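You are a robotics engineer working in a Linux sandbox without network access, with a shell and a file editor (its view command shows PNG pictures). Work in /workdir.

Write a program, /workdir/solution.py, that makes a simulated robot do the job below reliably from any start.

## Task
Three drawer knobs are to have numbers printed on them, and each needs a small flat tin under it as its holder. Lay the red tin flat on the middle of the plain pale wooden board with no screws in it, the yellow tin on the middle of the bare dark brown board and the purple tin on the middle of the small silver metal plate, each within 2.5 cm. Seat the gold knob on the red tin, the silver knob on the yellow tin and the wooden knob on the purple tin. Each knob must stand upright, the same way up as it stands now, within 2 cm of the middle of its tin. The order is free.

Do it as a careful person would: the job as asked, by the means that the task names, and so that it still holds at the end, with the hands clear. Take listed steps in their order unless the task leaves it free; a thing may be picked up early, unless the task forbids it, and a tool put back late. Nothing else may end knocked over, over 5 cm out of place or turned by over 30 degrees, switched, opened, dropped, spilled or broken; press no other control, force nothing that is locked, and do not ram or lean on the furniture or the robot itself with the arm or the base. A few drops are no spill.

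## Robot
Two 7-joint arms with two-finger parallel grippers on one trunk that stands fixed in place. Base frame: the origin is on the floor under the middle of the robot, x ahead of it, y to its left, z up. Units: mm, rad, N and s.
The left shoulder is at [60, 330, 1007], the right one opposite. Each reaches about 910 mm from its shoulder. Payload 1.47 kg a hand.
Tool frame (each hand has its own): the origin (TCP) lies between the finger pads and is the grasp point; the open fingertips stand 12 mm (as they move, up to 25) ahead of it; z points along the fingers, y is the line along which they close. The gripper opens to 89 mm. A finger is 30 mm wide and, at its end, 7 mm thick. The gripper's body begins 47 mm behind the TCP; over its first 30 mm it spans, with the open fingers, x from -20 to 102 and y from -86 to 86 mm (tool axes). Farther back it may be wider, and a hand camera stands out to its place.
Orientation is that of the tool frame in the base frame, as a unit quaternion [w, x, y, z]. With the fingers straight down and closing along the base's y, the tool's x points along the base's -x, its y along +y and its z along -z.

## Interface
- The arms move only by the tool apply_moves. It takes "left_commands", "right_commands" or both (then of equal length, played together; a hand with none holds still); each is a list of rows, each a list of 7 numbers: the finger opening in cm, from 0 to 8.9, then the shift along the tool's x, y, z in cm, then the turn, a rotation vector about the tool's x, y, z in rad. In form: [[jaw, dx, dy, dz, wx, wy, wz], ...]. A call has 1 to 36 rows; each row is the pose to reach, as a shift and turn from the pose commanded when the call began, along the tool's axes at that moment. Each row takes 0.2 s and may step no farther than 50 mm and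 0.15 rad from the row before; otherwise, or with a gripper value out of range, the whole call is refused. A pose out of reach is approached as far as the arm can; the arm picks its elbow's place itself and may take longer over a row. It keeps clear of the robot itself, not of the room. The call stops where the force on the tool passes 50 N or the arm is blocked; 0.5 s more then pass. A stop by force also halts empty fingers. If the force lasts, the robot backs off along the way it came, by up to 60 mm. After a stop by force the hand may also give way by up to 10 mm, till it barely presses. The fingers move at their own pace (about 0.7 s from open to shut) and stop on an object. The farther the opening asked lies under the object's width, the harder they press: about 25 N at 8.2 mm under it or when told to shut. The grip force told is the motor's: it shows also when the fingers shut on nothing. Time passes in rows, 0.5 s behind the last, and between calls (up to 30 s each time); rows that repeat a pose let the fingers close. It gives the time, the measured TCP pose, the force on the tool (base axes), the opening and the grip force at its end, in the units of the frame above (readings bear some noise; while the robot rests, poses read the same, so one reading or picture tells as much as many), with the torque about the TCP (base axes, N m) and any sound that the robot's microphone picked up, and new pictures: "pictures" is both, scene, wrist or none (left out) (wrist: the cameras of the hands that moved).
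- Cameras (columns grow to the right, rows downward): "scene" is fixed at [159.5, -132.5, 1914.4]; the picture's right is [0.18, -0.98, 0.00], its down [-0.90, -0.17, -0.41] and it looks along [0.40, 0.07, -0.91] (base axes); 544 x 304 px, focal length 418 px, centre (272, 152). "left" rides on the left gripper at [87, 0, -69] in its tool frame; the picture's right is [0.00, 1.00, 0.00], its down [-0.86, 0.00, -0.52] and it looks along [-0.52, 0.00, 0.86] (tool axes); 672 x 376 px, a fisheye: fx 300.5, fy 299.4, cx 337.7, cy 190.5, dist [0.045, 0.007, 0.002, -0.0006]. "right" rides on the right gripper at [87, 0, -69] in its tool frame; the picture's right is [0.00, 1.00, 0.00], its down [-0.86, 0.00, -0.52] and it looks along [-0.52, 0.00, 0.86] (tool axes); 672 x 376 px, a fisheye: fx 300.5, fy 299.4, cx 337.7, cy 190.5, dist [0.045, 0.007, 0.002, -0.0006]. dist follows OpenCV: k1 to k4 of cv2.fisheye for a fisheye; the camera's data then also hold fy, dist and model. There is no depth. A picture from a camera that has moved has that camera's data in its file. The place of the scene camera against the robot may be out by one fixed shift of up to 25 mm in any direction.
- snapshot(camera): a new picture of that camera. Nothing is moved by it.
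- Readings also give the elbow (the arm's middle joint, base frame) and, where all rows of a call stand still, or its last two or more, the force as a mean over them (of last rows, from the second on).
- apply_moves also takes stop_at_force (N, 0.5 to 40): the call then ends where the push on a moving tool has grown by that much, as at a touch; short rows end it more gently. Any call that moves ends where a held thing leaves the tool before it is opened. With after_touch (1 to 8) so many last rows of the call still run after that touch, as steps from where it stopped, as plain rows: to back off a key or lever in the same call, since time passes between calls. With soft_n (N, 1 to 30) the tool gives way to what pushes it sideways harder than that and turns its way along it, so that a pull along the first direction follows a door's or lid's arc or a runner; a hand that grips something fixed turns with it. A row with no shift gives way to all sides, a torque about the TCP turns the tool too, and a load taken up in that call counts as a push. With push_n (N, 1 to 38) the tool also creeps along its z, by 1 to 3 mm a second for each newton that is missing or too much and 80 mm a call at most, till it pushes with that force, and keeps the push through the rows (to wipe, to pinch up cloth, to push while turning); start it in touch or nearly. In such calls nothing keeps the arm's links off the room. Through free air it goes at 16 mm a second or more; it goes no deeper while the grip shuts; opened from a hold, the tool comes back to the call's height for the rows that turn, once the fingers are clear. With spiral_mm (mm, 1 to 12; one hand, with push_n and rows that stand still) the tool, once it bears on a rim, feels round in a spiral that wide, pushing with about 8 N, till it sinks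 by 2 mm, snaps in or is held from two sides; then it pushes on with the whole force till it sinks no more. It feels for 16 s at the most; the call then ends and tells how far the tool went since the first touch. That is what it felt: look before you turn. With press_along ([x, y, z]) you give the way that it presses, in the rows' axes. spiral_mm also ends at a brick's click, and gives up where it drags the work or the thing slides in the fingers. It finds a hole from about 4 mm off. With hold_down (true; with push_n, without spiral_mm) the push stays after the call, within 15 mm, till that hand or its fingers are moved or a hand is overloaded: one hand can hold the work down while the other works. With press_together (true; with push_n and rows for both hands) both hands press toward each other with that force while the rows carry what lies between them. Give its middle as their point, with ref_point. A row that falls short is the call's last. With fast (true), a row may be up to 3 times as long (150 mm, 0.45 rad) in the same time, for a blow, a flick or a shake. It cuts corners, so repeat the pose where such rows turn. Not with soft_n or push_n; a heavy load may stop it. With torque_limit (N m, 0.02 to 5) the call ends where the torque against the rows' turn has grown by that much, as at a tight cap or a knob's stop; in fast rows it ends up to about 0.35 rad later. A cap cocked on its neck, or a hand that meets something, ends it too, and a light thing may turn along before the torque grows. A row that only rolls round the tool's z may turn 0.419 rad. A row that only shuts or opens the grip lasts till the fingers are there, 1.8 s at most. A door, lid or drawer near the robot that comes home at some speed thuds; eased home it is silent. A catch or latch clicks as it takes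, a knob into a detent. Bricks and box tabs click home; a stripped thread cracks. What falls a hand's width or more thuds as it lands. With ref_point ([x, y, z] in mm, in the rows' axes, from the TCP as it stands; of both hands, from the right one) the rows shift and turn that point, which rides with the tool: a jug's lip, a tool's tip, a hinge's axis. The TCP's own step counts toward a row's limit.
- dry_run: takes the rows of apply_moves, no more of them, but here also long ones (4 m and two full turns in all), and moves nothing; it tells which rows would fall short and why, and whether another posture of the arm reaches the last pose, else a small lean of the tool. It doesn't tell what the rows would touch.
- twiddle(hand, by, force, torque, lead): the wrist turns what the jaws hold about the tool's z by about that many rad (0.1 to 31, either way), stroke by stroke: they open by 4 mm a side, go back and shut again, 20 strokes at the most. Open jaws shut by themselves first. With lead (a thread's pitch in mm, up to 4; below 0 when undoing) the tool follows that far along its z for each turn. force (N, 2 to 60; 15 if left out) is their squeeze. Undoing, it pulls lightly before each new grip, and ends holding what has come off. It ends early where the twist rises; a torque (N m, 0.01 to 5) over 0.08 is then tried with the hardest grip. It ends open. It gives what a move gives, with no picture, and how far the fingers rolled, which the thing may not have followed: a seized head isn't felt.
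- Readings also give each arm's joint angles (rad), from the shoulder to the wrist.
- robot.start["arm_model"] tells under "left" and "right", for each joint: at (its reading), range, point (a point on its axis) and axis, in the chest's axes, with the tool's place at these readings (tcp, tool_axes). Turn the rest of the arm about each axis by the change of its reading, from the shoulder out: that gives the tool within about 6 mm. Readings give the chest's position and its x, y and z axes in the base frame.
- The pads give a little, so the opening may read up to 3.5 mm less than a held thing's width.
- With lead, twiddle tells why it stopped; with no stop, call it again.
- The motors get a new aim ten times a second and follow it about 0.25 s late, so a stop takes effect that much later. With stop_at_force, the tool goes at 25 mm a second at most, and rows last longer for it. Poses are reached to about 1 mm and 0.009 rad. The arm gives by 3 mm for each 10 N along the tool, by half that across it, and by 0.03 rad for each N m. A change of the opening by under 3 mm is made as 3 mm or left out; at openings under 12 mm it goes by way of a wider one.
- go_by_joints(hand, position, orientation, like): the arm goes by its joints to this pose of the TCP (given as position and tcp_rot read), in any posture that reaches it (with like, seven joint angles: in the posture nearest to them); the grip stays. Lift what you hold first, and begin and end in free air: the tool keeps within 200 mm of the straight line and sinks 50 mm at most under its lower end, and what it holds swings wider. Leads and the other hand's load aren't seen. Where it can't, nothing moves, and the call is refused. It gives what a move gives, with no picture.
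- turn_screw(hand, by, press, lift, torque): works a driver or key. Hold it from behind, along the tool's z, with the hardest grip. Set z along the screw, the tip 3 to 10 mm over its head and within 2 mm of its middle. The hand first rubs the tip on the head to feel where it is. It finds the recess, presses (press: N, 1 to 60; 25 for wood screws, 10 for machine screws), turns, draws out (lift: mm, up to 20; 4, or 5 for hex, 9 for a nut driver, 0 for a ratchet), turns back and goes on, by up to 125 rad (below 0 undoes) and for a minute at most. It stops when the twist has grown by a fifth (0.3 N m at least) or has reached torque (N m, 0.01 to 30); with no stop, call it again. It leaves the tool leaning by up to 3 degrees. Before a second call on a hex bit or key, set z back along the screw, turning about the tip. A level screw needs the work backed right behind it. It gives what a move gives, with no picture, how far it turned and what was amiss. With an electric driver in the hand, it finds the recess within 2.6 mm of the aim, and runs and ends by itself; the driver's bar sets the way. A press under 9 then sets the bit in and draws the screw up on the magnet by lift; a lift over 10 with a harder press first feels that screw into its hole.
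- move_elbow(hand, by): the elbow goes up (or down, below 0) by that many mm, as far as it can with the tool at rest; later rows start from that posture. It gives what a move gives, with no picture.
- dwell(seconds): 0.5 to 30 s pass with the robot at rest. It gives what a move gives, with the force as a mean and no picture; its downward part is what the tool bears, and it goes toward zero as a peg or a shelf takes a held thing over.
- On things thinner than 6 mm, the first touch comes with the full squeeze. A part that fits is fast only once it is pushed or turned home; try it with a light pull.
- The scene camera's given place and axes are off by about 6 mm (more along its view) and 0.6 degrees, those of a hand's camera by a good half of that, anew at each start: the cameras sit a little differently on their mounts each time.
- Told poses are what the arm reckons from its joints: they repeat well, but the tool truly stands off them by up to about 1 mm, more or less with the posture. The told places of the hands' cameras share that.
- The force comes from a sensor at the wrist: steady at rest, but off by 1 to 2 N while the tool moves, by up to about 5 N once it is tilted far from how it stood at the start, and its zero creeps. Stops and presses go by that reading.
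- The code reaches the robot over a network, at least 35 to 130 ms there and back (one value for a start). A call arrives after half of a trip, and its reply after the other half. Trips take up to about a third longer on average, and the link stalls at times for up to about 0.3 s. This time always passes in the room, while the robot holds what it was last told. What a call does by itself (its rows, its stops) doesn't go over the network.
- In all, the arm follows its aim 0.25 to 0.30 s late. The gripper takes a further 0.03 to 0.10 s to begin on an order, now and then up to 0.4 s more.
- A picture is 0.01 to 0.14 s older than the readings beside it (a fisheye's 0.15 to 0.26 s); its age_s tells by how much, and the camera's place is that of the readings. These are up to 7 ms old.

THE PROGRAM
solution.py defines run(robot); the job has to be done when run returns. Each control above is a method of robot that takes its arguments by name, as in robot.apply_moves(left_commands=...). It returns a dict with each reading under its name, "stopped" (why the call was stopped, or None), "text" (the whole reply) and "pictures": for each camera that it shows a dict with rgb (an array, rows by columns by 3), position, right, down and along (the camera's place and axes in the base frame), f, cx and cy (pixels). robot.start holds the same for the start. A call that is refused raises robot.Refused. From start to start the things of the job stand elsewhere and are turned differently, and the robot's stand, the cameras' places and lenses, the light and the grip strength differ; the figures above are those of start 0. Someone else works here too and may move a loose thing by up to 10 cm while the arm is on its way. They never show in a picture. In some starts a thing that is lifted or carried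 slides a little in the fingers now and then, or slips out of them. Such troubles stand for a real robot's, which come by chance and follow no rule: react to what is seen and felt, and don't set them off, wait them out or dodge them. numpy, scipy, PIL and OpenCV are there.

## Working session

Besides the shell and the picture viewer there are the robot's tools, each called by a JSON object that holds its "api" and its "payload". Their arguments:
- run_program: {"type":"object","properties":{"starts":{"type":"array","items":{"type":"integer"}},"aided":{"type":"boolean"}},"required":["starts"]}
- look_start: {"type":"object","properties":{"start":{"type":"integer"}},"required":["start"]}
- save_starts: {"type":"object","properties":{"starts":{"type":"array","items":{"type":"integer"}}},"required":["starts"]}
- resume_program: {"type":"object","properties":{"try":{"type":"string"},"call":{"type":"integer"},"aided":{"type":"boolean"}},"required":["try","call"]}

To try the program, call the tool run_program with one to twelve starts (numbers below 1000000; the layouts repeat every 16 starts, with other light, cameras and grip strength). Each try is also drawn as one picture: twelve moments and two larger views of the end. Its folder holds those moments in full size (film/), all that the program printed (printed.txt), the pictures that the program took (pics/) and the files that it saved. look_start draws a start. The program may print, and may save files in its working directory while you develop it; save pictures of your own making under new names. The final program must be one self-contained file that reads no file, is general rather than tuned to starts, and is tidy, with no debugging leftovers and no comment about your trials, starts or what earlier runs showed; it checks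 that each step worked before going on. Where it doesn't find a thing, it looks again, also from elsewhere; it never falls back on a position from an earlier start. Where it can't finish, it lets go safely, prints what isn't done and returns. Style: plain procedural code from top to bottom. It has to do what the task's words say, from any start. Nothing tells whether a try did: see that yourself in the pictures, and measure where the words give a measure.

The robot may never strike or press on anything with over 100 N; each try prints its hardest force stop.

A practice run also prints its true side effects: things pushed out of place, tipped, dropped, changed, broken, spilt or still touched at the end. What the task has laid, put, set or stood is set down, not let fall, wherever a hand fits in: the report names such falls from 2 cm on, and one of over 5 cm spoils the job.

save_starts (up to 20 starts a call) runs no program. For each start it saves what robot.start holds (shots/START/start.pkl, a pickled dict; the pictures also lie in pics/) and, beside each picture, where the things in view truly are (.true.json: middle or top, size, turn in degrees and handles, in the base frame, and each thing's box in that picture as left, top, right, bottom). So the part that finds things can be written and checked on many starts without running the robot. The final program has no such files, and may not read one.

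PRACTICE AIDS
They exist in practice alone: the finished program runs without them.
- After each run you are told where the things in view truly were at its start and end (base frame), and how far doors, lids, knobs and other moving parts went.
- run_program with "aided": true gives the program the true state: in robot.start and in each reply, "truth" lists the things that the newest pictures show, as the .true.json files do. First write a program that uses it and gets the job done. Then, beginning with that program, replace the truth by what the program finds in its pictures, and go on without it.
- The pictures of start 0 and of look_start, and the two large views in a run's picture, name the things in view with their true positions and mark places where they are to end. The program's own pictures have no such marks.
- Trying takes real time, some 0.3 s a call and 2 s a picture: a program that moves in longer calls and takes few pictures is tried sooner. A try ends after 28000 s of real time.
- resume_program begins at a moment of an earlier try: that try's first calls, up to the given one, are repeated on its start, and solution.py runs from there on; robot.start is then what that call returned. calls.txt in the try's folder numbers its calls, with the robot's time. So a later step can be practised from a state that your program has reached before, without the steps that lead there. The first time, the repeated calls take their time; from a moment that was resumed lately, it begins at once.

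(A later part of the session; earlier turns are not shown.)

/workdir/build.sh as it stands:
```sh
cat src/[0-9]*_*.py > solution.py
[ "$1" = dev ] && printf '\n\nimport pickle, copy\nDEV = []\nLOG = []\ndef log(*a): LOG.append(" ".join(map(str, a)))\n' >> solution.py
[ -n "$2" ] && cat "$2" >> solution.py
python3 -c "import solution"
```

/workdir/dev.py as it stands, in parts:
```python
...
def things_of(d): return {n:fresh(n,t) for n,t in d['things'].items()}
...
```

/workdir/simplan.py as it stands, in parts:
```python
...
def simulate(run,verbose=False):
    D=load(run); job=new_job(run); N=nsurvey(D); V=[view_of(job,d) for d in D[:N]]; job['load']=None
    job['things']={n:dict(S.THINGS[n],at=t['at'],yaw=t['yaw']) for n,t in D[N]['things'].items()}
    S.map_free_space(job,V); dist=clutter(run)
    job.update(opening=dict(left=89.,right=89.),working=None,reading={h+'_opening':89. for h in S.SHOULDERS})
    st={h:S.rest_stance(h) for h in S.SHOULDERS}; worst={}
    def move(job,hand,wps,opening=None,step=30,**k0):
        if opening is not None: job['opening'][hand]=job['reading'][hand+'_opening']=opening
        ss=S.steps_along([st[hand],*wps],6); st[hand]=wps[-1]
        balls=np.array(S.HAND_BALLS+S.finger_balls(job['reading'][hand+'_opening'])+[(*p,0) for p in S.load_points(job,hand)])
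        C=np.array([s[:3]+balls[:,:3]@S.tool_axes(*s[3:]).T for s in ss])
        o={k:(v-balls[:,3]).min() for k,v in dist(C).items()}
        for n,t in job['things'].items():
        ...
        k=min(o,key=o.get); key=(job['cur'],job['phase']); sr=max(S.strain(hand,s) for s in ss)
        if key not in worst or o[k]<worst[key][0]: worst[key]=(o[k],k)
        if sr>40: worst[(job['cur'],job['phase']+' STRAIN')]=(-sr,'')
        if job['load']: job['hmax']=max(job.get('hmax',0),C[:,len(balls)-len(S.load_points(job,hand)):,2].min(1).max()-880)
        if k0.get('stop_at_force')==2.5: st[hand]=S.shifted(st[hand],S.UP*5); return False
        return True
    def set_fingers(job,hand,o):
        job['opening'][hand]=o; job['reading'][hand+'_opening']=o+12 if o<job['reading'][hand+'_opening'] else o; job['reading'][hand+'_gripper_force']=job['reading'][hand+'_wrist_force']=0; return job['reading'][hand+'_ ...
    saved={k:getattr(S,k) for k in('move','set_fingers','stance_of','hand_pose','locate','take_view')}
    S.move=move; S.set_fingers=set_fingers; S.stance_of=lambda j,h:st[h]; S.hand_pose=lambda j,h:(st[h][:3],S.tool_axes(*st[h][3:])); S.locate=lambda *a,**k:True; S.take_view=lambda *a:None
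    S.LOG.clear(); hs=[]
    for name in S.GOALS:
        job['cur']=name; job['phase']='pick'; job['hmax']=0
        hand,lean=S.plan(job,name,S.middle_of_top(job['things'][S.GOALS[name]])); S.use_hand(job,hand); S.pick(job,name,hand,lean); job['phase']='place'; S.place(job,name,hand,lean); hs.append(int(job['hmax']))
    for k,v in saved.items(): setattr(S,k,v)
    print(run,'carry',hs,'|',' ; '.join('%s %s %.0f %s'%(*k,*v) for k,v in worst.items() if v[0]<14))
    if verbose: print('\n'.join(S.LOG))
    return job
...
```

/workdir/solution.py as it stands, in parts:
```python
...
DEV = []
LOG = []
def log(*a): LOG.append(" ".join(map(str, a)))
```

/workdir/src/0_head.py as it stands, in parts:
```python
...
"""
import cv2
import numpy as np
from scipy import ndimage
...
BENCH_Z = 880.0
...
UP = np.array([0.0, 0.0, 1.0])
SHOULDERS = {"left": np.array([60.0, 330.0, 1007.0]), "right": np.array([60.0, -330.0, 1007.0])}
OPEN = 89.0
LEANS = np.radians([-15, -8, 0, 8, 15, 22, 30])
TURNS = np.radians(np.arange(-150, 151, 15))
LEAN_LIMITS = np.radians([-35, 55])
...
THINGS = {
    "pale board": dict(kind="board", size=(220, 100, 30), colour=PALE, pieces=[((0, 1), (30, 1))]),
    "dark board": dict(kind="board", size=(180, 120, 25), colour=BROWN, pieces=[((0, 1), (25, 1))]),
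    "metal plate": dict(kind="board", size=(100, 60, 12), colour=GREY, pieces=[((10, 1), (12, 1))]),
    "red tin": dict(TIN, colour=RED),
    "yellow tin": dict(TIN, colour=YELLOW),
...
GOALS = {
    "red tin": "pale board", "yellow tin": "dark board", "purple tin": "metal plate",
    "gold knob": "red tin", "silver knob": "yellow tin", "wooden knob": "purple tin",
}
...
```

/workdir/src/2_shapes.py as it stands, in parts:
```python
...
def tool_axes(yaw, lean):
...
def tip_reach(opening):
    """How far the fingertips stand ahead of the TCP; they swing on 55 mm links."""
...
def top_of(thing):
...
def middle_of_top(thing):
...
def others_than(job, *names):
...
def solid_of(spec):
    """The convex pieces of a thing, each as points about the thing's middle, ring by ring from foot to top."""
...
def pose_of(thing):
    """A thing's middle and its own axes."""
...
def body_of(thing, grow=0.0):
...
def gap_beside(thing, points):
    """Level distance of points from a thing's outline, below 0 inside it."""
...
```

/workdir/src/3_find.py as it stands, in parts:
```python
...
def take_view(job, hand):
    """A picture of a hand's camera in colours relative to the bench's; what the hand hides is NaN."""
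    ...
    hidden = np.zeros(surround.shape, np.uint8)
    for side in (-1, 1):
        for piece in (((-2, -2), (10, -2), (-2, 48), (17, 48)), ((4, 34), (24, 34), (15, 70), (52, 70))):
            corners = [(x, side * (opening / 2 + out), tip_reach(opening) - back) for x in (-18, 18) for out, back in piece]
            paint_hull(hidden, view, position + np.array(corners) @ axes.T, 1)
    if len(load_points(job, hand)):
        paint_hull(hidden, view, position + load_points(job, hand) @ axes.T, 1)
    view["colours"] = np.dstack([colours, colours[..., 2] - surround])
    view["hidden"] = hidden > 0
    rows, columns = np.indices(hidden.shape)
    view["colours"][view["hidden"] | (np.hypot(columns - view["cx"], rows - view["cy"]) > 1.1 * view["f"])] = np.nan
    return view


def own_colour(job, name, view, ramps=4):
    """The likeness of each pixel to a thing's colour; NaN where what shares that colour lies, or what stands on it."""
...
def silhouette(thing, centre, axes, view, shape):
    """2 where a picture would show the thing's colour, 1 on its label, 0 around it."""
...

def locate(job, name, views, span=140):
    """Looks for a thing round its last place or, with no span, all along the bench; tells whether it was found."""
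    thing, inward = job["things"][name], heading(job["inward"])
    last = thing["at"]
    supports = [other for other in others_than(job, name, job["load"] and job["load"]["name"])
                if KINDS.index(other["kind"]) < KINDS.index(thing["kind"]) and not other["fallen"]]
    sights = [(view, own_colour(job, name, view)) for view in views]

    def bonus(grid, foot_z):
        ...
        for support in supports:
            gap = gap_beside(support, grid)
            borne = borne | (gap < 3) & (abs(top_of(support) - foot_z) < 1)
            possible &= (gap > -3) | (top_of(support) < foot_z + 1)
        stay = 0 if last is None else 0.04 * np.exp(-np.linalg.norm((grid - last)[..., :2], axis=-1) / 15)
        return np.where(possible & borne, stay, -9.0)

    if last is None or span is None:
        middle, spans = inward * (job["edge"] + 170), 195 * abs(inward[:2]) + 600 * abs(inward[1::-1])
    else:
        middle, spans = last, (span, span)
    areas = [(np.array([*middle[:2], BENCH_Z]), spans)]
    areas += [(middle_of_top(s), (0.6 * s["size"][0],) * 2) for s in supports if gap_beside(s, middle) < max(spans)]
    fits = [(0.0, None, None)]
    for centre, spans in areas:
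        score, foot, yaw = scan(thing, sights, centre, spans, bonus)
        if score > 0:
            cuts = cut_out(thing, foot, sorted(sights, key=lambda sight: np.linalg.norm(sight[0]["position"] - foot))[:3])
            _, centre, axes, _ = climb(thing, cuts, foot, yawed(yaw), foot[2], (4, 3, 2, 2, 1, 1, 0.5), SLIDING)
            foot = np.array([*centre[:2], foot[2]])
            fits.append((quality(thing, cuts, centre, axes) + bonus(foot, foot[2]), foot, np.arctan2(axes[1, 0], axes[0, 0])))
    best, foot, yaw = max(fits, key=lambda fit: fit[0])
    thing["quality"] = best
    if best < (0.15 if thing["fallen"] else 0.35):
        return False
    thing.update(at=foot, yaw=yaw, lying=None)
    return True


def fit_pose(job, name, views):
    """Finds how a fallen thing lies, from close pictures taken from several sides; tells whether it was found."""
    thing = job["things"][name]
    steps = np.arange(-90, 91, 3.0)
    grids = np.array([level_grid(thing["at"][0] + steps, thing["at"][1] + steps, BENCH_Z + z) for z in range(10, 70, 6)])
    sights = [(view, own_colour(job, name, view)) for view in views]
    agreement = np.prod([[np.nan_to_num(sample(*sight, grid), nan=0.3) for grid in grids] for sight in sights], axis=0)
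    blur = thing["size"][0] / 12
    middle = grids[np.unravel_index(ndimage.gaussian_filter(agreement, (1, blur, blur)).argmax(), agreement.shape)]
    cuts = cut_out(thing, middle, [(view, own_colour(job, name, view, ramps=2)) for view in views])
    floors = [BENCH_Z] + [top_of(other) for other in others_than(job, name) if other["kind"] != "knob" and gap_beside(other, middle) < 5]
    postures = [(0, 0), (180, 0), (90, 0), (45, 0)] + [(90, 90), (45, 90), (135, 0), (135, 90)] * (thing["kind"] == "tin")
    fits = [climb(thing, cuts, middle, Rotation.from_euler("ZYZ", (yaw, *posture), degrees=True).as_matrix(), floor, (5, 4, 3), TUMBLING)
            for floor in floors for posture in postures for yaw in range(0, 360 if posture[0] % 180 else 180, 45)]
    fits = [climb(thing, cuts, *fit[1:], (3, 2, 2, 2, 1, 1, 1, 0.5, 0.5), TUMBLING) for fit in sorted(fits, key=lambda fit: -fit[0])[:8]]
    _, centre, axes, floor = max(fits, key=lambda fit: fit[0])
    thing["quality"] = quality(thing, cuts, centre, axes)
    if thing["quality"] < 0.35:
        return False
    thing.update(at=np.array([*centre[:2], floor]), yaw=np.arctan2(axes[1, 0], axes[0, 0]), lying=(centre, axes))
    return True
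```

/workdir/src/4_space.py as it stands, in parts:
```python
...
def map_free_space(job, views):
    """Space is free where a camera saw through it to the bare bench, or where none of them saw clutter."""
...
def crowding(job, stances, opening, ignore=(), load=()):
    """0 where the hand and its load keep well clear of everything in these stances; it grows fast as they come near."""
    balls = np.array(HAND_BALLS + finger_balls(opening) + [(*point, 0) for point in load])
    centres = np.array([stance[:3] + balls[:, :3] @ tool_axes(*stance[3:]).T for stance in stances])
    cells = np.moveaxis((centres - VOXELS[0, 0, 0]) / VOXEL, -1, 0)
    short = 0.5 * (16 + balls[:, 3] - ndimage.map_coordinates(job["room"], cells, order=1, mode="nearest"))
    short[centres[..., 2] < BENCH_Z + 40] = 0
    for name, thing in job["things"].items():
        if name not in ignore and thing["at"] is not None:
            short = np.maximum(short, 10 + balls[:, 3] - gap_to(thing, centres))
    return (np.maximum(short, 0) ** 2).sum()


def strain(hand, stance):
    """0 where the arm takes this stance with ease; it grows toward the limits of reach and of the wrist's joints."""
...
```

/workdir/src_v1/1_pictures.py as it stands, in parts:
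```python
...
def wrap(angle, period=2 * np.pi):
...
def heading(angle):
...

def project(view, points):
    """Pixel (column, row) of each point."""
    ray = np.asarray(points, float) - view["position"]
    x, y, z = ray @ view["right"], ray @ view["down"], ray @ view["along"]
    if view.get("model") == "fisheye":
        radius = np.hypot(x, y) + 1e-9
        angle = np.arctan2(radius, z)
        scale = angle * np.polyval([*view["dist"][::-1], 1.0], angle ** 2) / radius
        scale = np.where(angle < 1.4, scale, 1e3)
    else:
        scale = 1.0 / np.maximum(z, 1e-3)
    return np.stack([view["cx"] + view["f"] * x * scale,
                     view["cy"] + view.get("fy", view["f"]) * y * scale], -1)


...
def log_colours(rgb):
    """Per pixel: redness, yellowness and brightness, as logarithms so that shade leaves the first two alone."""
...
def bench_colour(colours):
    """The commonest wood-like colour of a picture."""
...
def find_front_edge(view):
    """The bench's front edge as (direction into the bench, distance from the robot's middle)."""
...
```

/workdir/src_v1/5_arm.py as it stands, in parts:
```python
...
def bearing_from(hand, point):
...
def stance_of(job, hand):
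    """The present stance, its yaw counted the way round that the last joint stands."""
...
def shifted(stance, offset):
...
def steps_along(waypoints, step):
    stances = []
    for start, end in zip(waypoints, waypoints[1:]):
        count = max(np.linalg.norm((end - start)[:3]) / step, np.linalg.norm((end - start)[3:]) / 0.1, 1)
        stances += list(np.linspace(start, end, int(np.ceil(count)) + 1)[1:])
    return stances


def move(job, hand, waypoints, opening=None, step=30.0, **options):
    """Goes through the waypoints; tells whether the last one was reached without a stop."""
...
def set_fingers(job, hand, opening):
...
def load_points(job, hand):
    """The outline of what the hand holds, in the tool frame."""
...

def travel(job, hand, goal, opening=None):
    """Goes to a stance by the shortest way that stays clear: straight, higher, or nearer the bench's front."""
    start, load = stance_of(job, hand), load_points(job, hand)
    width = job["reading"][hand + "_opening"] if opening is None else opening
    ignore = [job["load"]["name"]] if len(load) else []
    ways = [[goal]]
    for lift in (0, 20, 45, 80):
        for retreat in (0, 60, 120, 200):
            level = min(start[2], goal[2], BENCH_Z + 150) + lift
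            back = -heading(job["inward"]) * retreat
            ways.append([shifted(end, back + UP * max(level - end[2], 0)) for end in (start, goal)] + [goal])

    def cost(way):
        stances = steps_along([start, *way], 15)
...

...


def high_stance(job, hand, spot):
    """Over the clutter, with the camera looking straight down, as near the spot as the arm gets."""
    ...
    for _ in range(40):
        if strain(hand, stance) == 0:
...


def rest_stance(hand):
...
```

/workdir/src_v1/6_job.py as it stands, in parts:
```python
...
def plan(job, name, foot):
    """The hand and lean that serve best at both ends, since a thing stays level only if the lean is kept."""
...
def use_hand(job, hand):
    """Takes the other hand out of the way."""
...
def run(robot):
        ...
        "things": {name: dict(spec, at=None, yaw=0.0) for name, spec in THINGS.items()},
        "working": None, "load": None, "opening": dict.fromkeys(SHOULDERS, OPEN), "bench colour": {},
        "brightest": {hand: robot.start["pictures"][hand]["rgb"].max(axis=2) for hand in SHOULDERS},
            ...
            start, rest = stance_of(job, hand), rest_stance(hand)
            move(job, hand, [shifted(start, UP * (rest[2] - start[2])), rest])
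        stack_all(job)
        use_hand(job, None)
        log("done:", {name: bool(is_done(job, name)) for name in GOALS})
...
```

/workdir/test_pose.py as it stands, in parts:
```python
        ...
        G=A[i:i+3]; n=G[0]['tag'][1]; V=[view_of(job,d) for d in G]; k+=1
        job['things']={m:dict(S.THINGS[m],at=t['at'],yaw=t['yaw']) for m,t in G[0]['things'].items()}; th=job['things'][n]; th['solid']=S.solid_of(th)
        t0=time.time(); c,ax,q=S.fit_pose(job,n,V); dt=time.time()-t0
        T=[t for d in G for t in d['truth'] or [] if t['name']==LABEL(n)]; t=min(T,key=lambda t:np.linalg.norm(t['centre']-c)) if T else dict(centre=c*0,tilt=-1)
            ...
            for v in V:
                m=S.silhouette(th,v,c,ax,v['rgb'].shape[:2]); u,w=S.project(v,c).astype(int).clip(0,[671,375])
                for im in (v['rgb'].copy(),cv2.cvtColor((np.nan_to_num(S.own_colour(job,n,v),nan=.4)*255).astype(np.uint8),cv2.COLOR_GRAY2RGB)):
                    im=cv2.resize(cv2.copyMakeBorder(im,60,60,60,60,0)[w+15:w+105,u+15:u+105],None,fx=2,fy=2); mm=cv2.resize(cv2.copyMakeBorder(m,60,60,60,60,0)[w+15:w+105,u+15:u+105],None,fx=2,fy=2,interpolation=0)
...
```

```bash
cd /workdir
cat > src/6_grips.py <<'E'


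# ---------------------------------------------------------------- choosing stances

def holds_on(thing, bearing):
    """The ways to pinch a thing as it stands or lies: (point between the fingers, yaw, width)."""
    centre, axes = pose_of(thing)
    if thing["kind"] == "tin":
        slopes = abs(axes[2, :2])
        return [(centre, bearing + wrap(np.arctan2(axes[1, k], axes[0, k]) + turn - bearing), thing["size"][k])
                for k in (0, 1) if slopes[k] < slopes.min() + 0.25 for turn in (-np.pi / 2, np.pi / 2)]
    level, width = thing["holds"][thing["fallen"]]
    turns = TURNS if abs(axes[2, 2]) > 0.85 else wrap(np.arctan2(axes[1, 2], axes[0, 2]) + np.array([0, np.pi]) - bearing)
    return [(centre + axes[:, 2] * (level - thing["size"][2] / 2), bearing + turn, width) for turn in turns]


def looking_stance(stance, loaded):
    """Drawn back from a stance, so that the camera sees the place past the fingers and their load."""
    if loaded:
        return shifted(stance, UP * CARRY_HEIGHT - heading(stance[3]) * 55)
    return shifted(stance, -tool_axes(*stance[3:])[:, 2] * 70)


def effort(job, name, hand, stance, opening, level, loaded):
    """How hard it is to take or set a thing in this stance, on a surface at this level."""
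    ignore = [name] + [key for key, other in job["things"].items() if other["at"] is not None and top_of(other) < level + 3]
    stances = [stance, shifted(stance, UP * 35), looking_stance(stance, False), looking_stance(stance, loaded)]
    return (crowding(job, stances, opening, ignore) + 4 * max(strain(hand, each) for each in stances)
            + 2 * abs(stance[3] - bearing_from(hand, stance)))


def grips_on(job, name, hand, lean):
    """All grips on a thing with this lean; where room is short, also off-centre or shallow ones with less opening."""
    thing, grips = job["things"][name], []
    for point, yaw, width in holds_on(thing, bearing_from(hand, thing["at"])):
        for ahead, depth, spare, penalty in ((0, 14.5, 28, 0), (8, 14.5, 17, 60), (-8, 14.5, 17, 60), (0, 6, 17, 90)):
            tips = point + heading(yaw) * (ahead + 13 * np.sin(lean))
            tips[2] = max(point[2] - depth, thing["at"][2] + 2.5) + 15 * abs(np.sin(lean))
            stance = np.array([*(tips - tool_axes(yaw, lean)[:, 2] * tip_reach(width)), yaw, lean])
            opening = min(width + spare, OPEN)
            cost = effort(job, name, hand, stance, opening, thing["at"][2], False) + penalty + 0.1 * width
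            grips.append(dict(name=name, hand=hand, stance=stance, width=width, opening=opening, cost=cost,
                              points=(body_of(thing)[::2] - stance[:3]) @ tool_axes(yaw, lean)))
            if cost < 80:
                break
    return grips


def setting_stance(grip, foot, yaw, lean):
    """The stance in which a gripped thing comes down on this point."""
    hanging = grip["points"] @ tool_axes(yaw, lean).T
    lowest = min(hanging[:, 2].min(), -tip_reach(grip["width"]) * np.cos(lean) - 15 * abs(np.sin(lean)))
    return np.array([*(foot - hanging.mean(axis=0))[:2], foot[2] - lowest, yaw, lean])


def best_setting(job, grip, foot):
    """The easiest (cost, stance) to set a gripped thing on this point; it stays level as long as the lean is kept."""
    stances = [setting_stance(grip, foot, yaw, grip["stance"][4]) for yaw in bearing_from(grip["hand"], foot) + TURNS]
    return least((effort(job, grip["name"], grip["hand"], stance, min(grip["width"] + 20, OPEN), foot[2], True), stance)
                 for stance in stances)


def best_grip(job, name, foot=None):
    """The grip of either hand that serves best where a thing is and, if given, where it is to go."""
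    grips = [least((grip["cost"], grip) for grip in grips_on(job, name, hand, lean))[1] for hand in SHOULDERS for lean in LEANS]
    return least((grip["cost"] + 8 * abs(grip["stance"][4] - 0.2) + (0 if foot is None else best_setting(job, grip, foot)[0]), grip)
                 for grip in grips)[1]


def turning_place(job, name, hand):
    """The best (cost, spot, yaw) on the bare bench for the hand to lean all the way to either side."""
    near, options = job["things"][name]["at"], []
    for depth in (80, 120, 160):
        for along in np.arange(-480, 481, 40):
            spot = bench_point(job, depth, along)
            cramped = sum(max(60 - gap_beside(other, spot), 0) ** 2 for other in others_than(job, name))
            for yaw in bearing_from(hand, spot) + TURNS[::2]:
                stances = [np.array([*(spot + UP * 28), yaw, lean]) for lean in np.linspace(*LEAN_LIMITS, 3)]
                cost = crowding(job, stances, 70, [name]) + 4 * max(strain(hand, stance) for stance in stances)
                options.append((cost + cramped + 0.2 * np.linalg.norm(spot - near), spot, yaw))
    return least(options)


def stances_around(job, point):
    """Three (hand, stance) pairs from which the cameras see a point close by and from different sides."""
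    options, chosen = [], []
    for hand in SHOULDERS:
        for lean in np.radians([-8, 0, 10, 30, 45]):
            for turn in TURNS[::2]:
                yaw = bearing_from(hand, point) + turn
                side, _, along = tool_axes(yaw, lean).T
                stance = np.array([*(point + UP * 15 - along * 110), yaw, lean])
                cost = crowding(job, [stance], OPEN) + 4 * strain(hand, stance) + 5 * abs(turn) + 30 * (hand != job["working"])
                options.append((cost, hand, stance, 0.44 * side - 0.9 * along))
    for _ in range(3):
        chosen.append(least((cost + sum(300 * max(0.75 - np.linalg.norm(side - other[3]), 0) for other in chosen), hand, stance, side)
                            for cost, hand, stance, side in options))
    return [option[1:3] for option in chosen]
E
cat > src/7_job.py <<'E'


# ---------------------------------------------------------------- looking

def view_from(job, hand, stance, opening=OPEN):
    """Brings a hand to a stance, the other one out of its way, and takes a picture there."""
    if job["working"] not in (None, hand):
        travel(job, job["working"], rest_stance(job["working"]))
    job["working"] = hand
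    travel(job, hand, stance, opening)
    return take_view(job, hand)


def survey(job):
    """Pictures the bench's front strip from above, each time from other spots; finds the things and maps the free space."""
    depth, shift = ((180, 0), (130, 55), (210, -55))[job["surveys"] % 3]
    job["surveys"] += 1
    views = []
    for along in np.linspace(450, -450, 7) * (-1 if job["working"] == "right" else 1) + shift:
        spot = bench_point(job, depth, along)
        hand = min(SHOULDERS, key=lambda side: np.linalg.norm(spot - SHOULDERS[side]))
        job["tag"] = ("survey", None)
        views.append(view_from(job, hand, high_stance(job, hand, spot)))
    unseen = [name for name, thing in job["things"].items()
              if not (thing["fallen"] and thing["at"] is not None or locate(job, name, views, 0.15 if thing["fallen"] else 0.35))]
    map_free_space(job, views)
    log("survey: unseen", unseen, "q", [round(float(t["quality"]), 2) for t in job["things"].values()])
    for name in unseen:
        thing = job["things"][name]
        if thing["at"] is None or locate(job, name, views, 0.55, span=None):
            continue
        job["tag"] = ("close", name)
        if thing["kind"] == "board":
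            thing["at"] = None
        else:
            thing["fallen"] = True


# ---------------------------------------------------------------- taking and setting down

def holds(job):
    load = job["load"]
    return load is not None and job["reading"][load["hand"] + "_opening"] > load["width"] - 6


def take(job, grip):
    """From its looking stance, lowers the open fingers round a thing, shuts them on it and lifts it."""
    hand, stance, thing = grip["hand"], grip["stance"], job["things"][grip["name"]]
    above = shifted(stance, UP * 35)
    if not move(job, hand, [above], grip["opening"], step=15):
        return False
    move(job, hand, [stance], step=5, stop_at_force=6)
    width = set_fingers(job, hand, 0) if stance_of(job, hand)[2] < stance[2] + 6 else 0
    if width < 8 or not thing["fallen"] and abs(width - grip["width"]) > 4:
        log("   no grip", width, stance_of(job, hand) - stance)
        set_fingers(job, hand, grip["opening"])
        move(job, hand, [above], step=10)
        thing["fallen"] = True
        return False
    job["load"] = dict(grip, width=width)
    return move(job, hand, [shifted(stance, UP * CARRY_HEIGHT)], step=8) and holds(job)


def lower(job, stance):
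    """Lowers the load toward a stance; tells whether it was felt to come to rest while still held."""
    hand = job["load"]["hand"]
    for _ in range(2):
        if move(job, hand, [shifted(stance, -UP * 6)], step=1.5, stop_at_force=2.5) or not holds(job):
            return False
        log("   set", np.round(np.degrees(stance[3:])), np.round(stance_of(job, hand) - stance, 1)[:3], job["reading"][hand + "_wrist_force"])
        if stance_of(job, hand)[2] < stance[2] + 3:
            break
    return True


def let_go(job, foot):
    """Opens the fingers over this point and draws them up clear."""
    load, job["load"] = job["load"], None
    stance, thing = stance_of(job, load["hand"]), job["things"][load["name"]]
    thing.update(at=foot, yaw=thing["yaw"] + stance[3] - load["stance"][3], lying=None)
    set_fingers(job, load["hand"], min(load["width"] + 20, OPEN))
    move(job, load["hand"], [shifted(stance, UP * 35)], step=8)


def free_hand(job):
    """After a failed step: a load that is still held is set down where it was taken; either way it has to be looked at."""
    load = job["load"]
    if holds(job):
        travel(job, load["hand"], shifted(load["stance"], UP * CARRY_HEIGHT))
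    if holds(job):
        here = stance_of(job, load["hand"])
        lower(job, shifted(here, UP * (load["stance"][2] - here[2])))
    job["things"][load["name"]]["fallen"] = True
    let_go(job, np.array([*stance_of(job, load["hand"])[:2], BENCH_Z]))


# ---------------------------------------------------------------- the job

def pick(job, name):
    """Looks at a thing from close by, following it if it has been moved, and takes it."""
    thing, support = job["things"][name], job["things"][GOALS[name]]
    for _ in range(4):
        grip, expected = best_grip(job, name, middle_of_top(support)), thing["at"]
        log("plan", name, grip["hand"], round(grip["cost"]), np.round(np.degrees(grip["stance"][3:])), grip["opening"])
        job["tag"] = ("pick", name)
        if not locate(job, name, [view_from(job, grip["hand"], looking_stance(grip["stance"], False), grip["opening"])], 0.55):
            return False
        grips = [each for each in grips_on(job, name, grip["hand"], grip["stance"][4])
                 if abs(each["stance"][3] - stance_of(job, grip["hand"])[3]) < 0.22]
        if grips and np.linalg.norm(thing["at"] - expected) < 12:
            return take(job, least((each["cost"], each) for each in grips)[1])
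        log("   MOVED", name, expected, thing["at"])
    return False


def place(job, name):
    """Carries the load to its support, looks where that is now, sets the load on its middle and looks at the result."""
    thing, support, hand = job["things"][name], job["things"][GOALS[name]], job["load"]["hand"]
    for _ in range(4):
        stance, expected = best_setting(job, job["load"], middle_of_top(support))[1], support["at"]
        job["tag"] = ("place", GOALS[name])
        if not (travel(job, hand, looking_stance(stance, True)) and holds(job) and locate(job, GOALS[name], [take_view(job, hand)], 0.55)):
            return False
        if np.linalg.norm(support["at"] - expected) < 20:
            break
        log("   MOVED", GOALS[name], expected, support["at"])
    else:
        return False
    foot = middle_of_top(support)
    stance = setting_stance(job["load"], foot, *stance[3:])
    if not (move(job, hand, [shifted(stance, UP * CARRY_HEIGHT)], step=12) and lower(job, stance)):
        return False
    let_go(job, foot)
    move(job, hand, [looking_stance(stance, False)], step=15)
    job["tag"] = ("check", name)
    thing["fallen"] = not locate(job, name, [take_view(job, hand)], 0.5) or np.linalg.norm(thing["at"] - foot) > 9
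    return not thing["fallen"]


def stand_up(job, name):
    """Looks how a fallen thing lies and, unless it is upright, turns it toward upright on a bare spot of the bench."""
    thing = job["things"][name]
    job["tag"] = ("around", name)
    if not fit_pose(job, name, [view_from(job, hand, stance) for hand, stance in stances_around(job, thing["at"])]):
        log("   no pose", thing["quality"])
        thing["at"] = None
        return False
    up = thing["lying"][1][:, 2]
    log("   pose", name, np.round(thing["lying"][0]), "tilt", round(np.degrees(np.arccos(up[2]))), "q", round(thing["quality"], 2))
    if up[2] > np.cos(np.radians(8 if thing["kind"] == "tin" else 25)):
        thing.update(fallen=False, lying=None)
        return True
    options = []
    for hand in SHOULDERS:
        cost, spot, yaw = turning_place(job, name, hand)
        for lean in np.linspace(*LEAN_LIMITS, 10):
            for grip in grips_on(job, name, hand, lean):
                wanted = lean + np.arctan2(up @ heading(grip["stance"][3]), up[2])
                final = np.clip(wanted, *LEAN_LIMITS)
                options.append((cost + grip["cost"] + 200 * abs(wanted - final), grip, spot, yaw, final))
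    cost, grip, spot, yaw, final = least(options)
    log("   turn", grip["hand"], round(cost), round(grip["cost"]), np.round(np.degrees([*grip["stance"][3:], yaw, final])), spot.round())
    stance = setting_stance(grip, spot, yaw, final)
    job["tag"] = ("turn", name)
    view_from(job, grip["hand"], looking_stance(grip["stance"], False), grip["opening"])
    if not (take(job, grip) and travel(job, grip["hand"], shifted(stance, UP * CARRY_HEIGHT)) and lower(job, stance)):
        return False
    let_go(job, spot)
    return True


def is_done(job, name):
    thing, support = job["things"][name], job["things"][GOALS[name]]
    if thing["at"] is None or support["at"] is None or thing["fallen"] or support["fallen"]:
        return False
    miss = thing["at"] - middle_of_top(support)
    return np.linalg.norm(miss[:2]) < (17 if thing["kind"] == "tin" else 13) and abs(miss[2]) < 4


def is_due(job, name):
    """Whether a thing is yet to be moved, is known where it is, and has its support ready."""
    support = GOALS[name]
    ready = is_done(job, support) if support in GOALS else job["things"][support]["at"] is not None
    return ready and job["things"][name]["at"] is not None and not is_done(job, name)


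def stack_all(job):
    """Moves what is due, and surveys after any failed step and at the end, till a survey shows all in place."""
    tries = dict.fromkeys(GOALS, 0)
    survey(job)
    while job["surveys"] < 12 and not all(is_done(job, name) for name in GOALS):
        while due := [name for name in GOALS if is_due(job, name) and tries[name] < 12]:
            name = due[0]
            tries[name] += 1
            if not (stand_up(job, name) if job["things"][name]["fallen"] else pick(job, name) and place(job, name)):
                log("   FAILED", name, job["tag"], job["reading"]["stopped"], [job["reading"][h + "_opening"] for h in SHOULDERS])
                if job["load"]:
                    free_hand(job)
                break
        survey(job)


def run(robot):
    scene = dict(robot.start["pictures"]["scene"])
    scene["colours"] = log_colours(scene["rgb"])
    scene["colours"] -= bench_colour(scene["colours"])
    inward, edge = find_front_edge(scene)
    job = {
        "robot": robot, "reading": robot.start, "inward": inward, "edge": edge, "surveys": 0,
        "things": {name: dict(spec, solid=solid_of(spec), at=None, yaw=0.0, fallen=False, lying=None) for name, spec in THINGS.items()},
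        "working": None, "load": None, "opening": dict.fromkeys(SHOULDERS, OPEN), "bench colour": {},
        "brightest": {hand: robot.start["pictures"][hand]["rgb"].max(axis=2) for hand in SHOULDERS},
    }
    map_free_space(job, [])
    try:
        for hand in SHOULDERS:
            start, rest = stance_of(job, hand), rest_stance(hand)
            move(job, hand, [shifted(start, UP * (rest[2] - start[2])), rest])
        stack_all(job)
        travel(job, job["working"], rest_stance(job["working"]))
        log("done:", [name for name in GOALS if not is_done(job, name)])
    finally:
        pickle.dump(DEV, open("dev.pkl", "wb"))
        open("log.txt", "w").write("\n".join(LOG))
E
python3 - <<'E'
p='src/0_head.py'; s=open(p).read()
s=s.replace("OPEN = 89.0\n","OPEN = 89.0\nCARRY_HEIGHT = 20.0\n").replace("import cv2\n","from itertools import product\n\nimport cv2\n")
open(p,'w').write(s)
p='src/1_pictures.py'; s=open(p).read()
s=s.replace('''def project(''','''def least(options):
    """Of tuples that begin with a cost, the cheapest."""
    return min(options, key=lambda option: option[0])


def project(''')
s+='''

def bench_point(job, depth, along):
    """The point of the bench top this far behind its front edge and this far to the left."""
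    return heading(job["inward"]) * (job["edge"] + depth) + heading(job["inward"] + np.pi / 2) * along + UP * BENCH_Z
'''
open(p,'w').write(s)
p='src/3_find.py'; s=open(p).read()
s=s.replace("def locate(job, name, views, span=140):","def locate(job, name, views, needed, span=140):")
s=s.replace('''    if best < (0.15 if thing["fallen"] else 0.35):''','''    if best < needed:''')
s=s.replace('''middle, spans = inward * (job["edge"] + 170), ''','''middle, spans = bench_point(job, 170, 0), ''')
s=s.replace('''    view["hidden"] = hidden > 0
''','''    view["hidden"] = cv2.dilate(hidden, np.ones((5, 5))) > 0
''')
s=s.replace('''    if thing["quality"] < 0.35:
        return False
    thing.update(at=np.array''','''    if thing["quality"] < 0.4:
        return False
    thing.update(at=np.array''')
open(p,'w').write(s)
p='src/4_space.py'; s=open(p).read()
s=s.replace("[(*point, 0) for point in load]","[(*point, 5) for point in load]")
open(p,'w').write(s)
p='src/5_arm.py'; s=open(p).read()
a=s.index("def travel("); b=s.index("def high_stance")
s=s[:a]+'''def untangle(job, hand):
    """Brings an arm whose wrist has flipped over back into the posture it began in, high up in front of the bench."""
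    here, rest = stance_of(job, hand), rest_stance(hand)
    front = shifted(here, UP * 40 - heading(job["inward"]) * max(here[:3] @ heading(job["inward"]) - job["edge"], 0))
    move(job, hand, [shifted(here, UP * 40), front, shifted(front, UP * (rest[2] - front[2]))])
    x, y, z, w = Rotation.from_matrix(tool_axes(*rest[3:])).as_quat()
    job["reading"] = job["robot"].go_by_joints(hand=hand, position=rest[:3].tolist(), orientation=[w, x, y, z], like=job["posture"][hand])


def ways_to(job, start, goal, loaded):
    """Lists of waypoints: straight, higher, nearer the bench's front, with the hand upright between, or rising late."""
    ways = [[goal]]
    leans = (None, 0.1) if max(abs(start[4]), abs(goal[4])) > 0.55 else (None,)
    shares = (None, 1.0, 0.8, 0.6, 0.4) if loaded else (None,)
    for lift, retreat, lean, share in product((0, 20, 45, 80), (-50, 0, 60, 120, 200), leans, shares):
        level = min(start[2], goal[2], BENCH_Z + 150) + lift
        first, last = (shifted(end, UP * max(level - end[2], 0) - heading(job["inward"]) * retreat) for end in (start, goal))
        if lean is not None:
            first[4] = last[4] = lean
        turn = first + (share or 0) * (last - first)
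        rise = [shifted(turn, UP * (end[2] - turn[2])) for end in (first, last)] if share else []
        ways.append([first, *rise, last, goal])
    return ways


def travel(job, hand, goal, opening=None):
    """Goes to a stance by the shortest way that stays clear and that keeps a load low and over the bench."""
    load, joints = load_points(job, hand), job["reading"][hand + "_joint angles"]
    if not len(load) and (joints[5] < -0.1 or abs(joints[2]) > 2.2):
        log("   UNTANGLE", joints)
        untangle(job, hand)
    start = stance_of(job, hand)
    width = job["reading"][hand + "_opening"] if opening is None else opening
    ignore = [job["load"]["name"]] if len(load) else []

    def cost(way):
        stances = np.array(steps_along([start, *way], 15))
        length = np.linalg.norm(np.diff([start, *way], axis=0) * [1, 1, 1, 30, 100], axis=1).sum()
        fall = (stances[:, 2] - min(start[2], goal[2])).sum() + 3 * np.maximum(job["edge"] + 45 - stances[:, :3] @ heading(job["inward"]), 0).sum()
        return (length + 10 * crowding(job, stances, width, ignore, load) + 8 * max(strain(hand, stance) for stance in stances[::2])
                + (fall if len(load) else 0))

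    return move(job, hand, min(ways_to(job, start, goal, len(load)), key=cost), opening, step=22.0 if len(load) else 35.0)


'''+s[b:]
s=s.replace('''        stances += list(np.linspace(start, end, int(np.ceil(count)) + 1)[1:])
    return stances
''','''        stances += list(np.linspace(start, end, int(np.ceil(count)) + 1)[1:])
    return stances or waypoints[-1:]
''').replace("np.linalg.norm((end - start)[3:]) / 0.1, 1)","np.linalg.norm((end - start)[3:]) / 0.1)")
open(p,'w').write(s)
p='src/7_job.py'; s=open(p).read()
s=s.replace('''        "working": None,''','''        "posture": {}, "working": None,''')
s=s.replace('''rest[2] - start[2])), rest])
''','''rest[2] - start[2])), rest])
            job["posture"][hand] = job["reading"][hand + "_joint angles"]
''')
open(p,'w').write(s)

p='test_find.py'; s=open(p).read()
s=s.replace("V[:N])","V[:N],.35)").replace("[V[i]])","[V[i]],.55)").replace("V[-N:])","V[-N:],.35)"); open(p,'w').write(s)
p='test_pose.py'; s=open(p).read()
s=s.replace("{m:dict(S.THINGS[m],at=t['at'],yaw=t['yaw']) for m,t in G[0]['things'].items()}","things_of(G[0])").replace("th['solid']=S.solid_of(th)","th['fallen']=True; job['load']=None")
s=s.replace("c,ax,q=S.fit_pose(job,n,V);","S.fit_pose(job,n,V); (c,ax),q=S.pose_of(th),th['quality'];").replace("S.silhouette(th,v,c,ax,v['rgb'].shape[:2])","(S.silhouette(th,c,ax,v,v['rgb'].shape[:2])==2).astype(np.uint8)").replace("S.own_colour(job,n,v)","S.own_colour(job,n,v,2)")
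open(p,'w').write(s)
p='simplan.py'; s=open(p).read()
s=s.replace("{n:dict(S.THINGS[n],at=t['at'],yaw=t['yaw']) for n,t in D[N]['things'].items()}","things_of(D[N])")
s=s.replace("reading={h+'_opening':89. for h in S.SHOULDERS})","reading={**{h+'_opening':89. for h in S.SHOULDERS},**{h+'_joint angles':[1]*7 for h in S.SHOULDERS}})")
s=s.replace("o+12 if o<job['reading'][hand+'_opening'] else o;","job['w'] if o==0 else o;")
s=s.replace("hand,lean=S.plan(job,name,S.middle_of_top(job['things'][S.GOALS[name]])); S.use_hand(job,hand); S.pick(job,name,hand,lean); job['phase']='place'; S.place(job,name,hand,lean)","assert S.pick(job,name); job['phase']='place'; assert S.place(job,name)")
s=s.replace("'locate','take_view')}","'locate','take_view','take')}\n    def take(job,g): job['w']=g['width']; return saved['take'](job,g)\n    S.take=take").replace("S.UP*5)","S.UP*6)")
open(p,'w').write(s)
E
sh build.sh dev; python3 test_pose.py 010_ | awk '{$2="";print}' | cut -c1-90; time python3 simplan.py 009
```

```text
0  gold knob err [-0.4 -0.4 1.2] tilt 3 true 0 q 0.95 0.5s
1  gold knob err [-1.3 -0.1 -0.3] tilt 87 true 90 q 0.89 0.5s
2  gold knob err [-1.3 0.4 1.2] tilt 176 true 180 q 0.95 0.5s
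3  silver knob err [-0.9 -0.7 0.9] tilt 2 true 0 q 0.86 0.5s
4  wooden knob err [0.9 2.9 2.1] tilt 39 true 0 q 0.68 0.4s
5  wooden knob err [-0.8 -0.7 -0.3] tilt 65 true 69 q 0.67 0.4s
6  wooden knob err [-0.8 -1.2 -0.7] tilt 67 true 69 q 0.66 0.4s
7  purple tin err [-0.1 -1.2 0.5] tilt 1 true 0 q 0.84 0.6s
8  gold knob err [-1.2 -0.4 1.2] tilt 3 true 0 q 0.90 0.5s
9  gold knob err [-0.5 -1.5 -0.8] tilt 94 true 90 q 0.87 0.5s
10  gold knob err [-1. -2. -0.7] tilt 93 true 90 q 0.87 0.5s
11  silver knob err [-1.6 -2. 1.3] tilt 3 true 0 q 0.92 0.5s
12  wooden knob err [-1. -2.2 0.5] tilt 4 true 0 q 0.81 0.4s
13  wooden knob err [ 0.5 -2. -0.1] tilt 75 true 69 q 0.65 0.4s
14  wooden knob err [-0.5 -2. 1.4] tilt 166 true 180 q 0.76 0.4s
15  purple tin err [ 1. -0.5 0. ] tilt 0 true 0 q 0.85 0.6s
16  purple tin err [ 1.5 -1. -0.5] tilt 91 true 90 q 0.79 0.6s
17  purple tin err [1. 0. 0.] tilt 180 true 180 q 0.89 0.5sTraceback (most recent call last):
  File "/workdir/simplan.py", line 56, in <module>
    if len(sys.argv)<2 or any(run.startswith(a) for a in sys.argv[1:]): simulate(run,len(sys.argv)==2 and 'start' in sys.argv[1])
                                                                        ~~~~~~~~^^^^^^^^^^^^^^^^^^^^^^^^^^^^^^^^^^^^^^^^^^^^^^^^^
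  File "/workdir/simplan.py", line 49, in simulate
    assert S.pick(job,name); job['phase']='place'; assert S.place(job,name); hs.append(int(job['hmax']))
           ~~~~~~^^^^^^^^^^
  File "/workdir/solution.py", line 840, in pick
    if not locate(job, name, [view_from(job, grip["hand"], looking_stance(grip["stance"], False), grip["opening"])], 0.55):
                              ~~~~~~~~~^^^^^^^^^^^^^^^^^^^^^^^^^^^^^^^^^^^^^^^^^^^^^^^^^^^^^^^^^^^^^^^^^^^^^^^^^^^
  File "/workdir/solution.py", line 744, in view_from
    travel(job, hand, stance, opening)
    ~~~~~~^^^^^^^^^^^^^^^^^^^^^^^^^^^^
  File "/workdir/solution.py", line 621, in travel
    return move(job, hand, min(ways_to(job, start, goal, len(load)), key=cost), opening, step=22.0 if len(load) else 35.0)
  File "/workdir/simplan.py", line 31, in move
    o={k:(v-balls[:,3]).min() for k,v in dist(C).items()}
                                         ~~~~^^^
  File "/workdir/simplan.py", line 15, in dist
    o=dict(roll=cyl(810,-85,56,270),wipes=cyl(830,50,56,255),block=box(775,150,90,40,90,-85),spackle=box(860,250,120,100,110,-80),bottle=cyl(820,480,32,215),
                                                                   ~~~^^^^^^^^^^^^^^^^^^^^^^
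  File "/workdir/simplan.py", line 12, in box
    def box(x,y,l,w,h,yaw): return S.gap_to(dict(kind='b',at=np.array([x,y,0.]),size=(l,w,h),yaw=np.radians(yaw)),q)
                                   ~~~~~~~~^^^^^^^^^^^^^^^^^^^^^^^^^^^^^^^^^^^^^^^^^^^^^^^^^^^^^^^^^^^^^^^^^^^^^^^^^
  File "/workdir/solution.py", line 222, in gap_to
    if thing["fallen"]:
       ~~~~~^^^^^^^^^^
KeyError: 'fallen'

real	0m1.753s
user	0m1.795s
sys	0m0.197s
```

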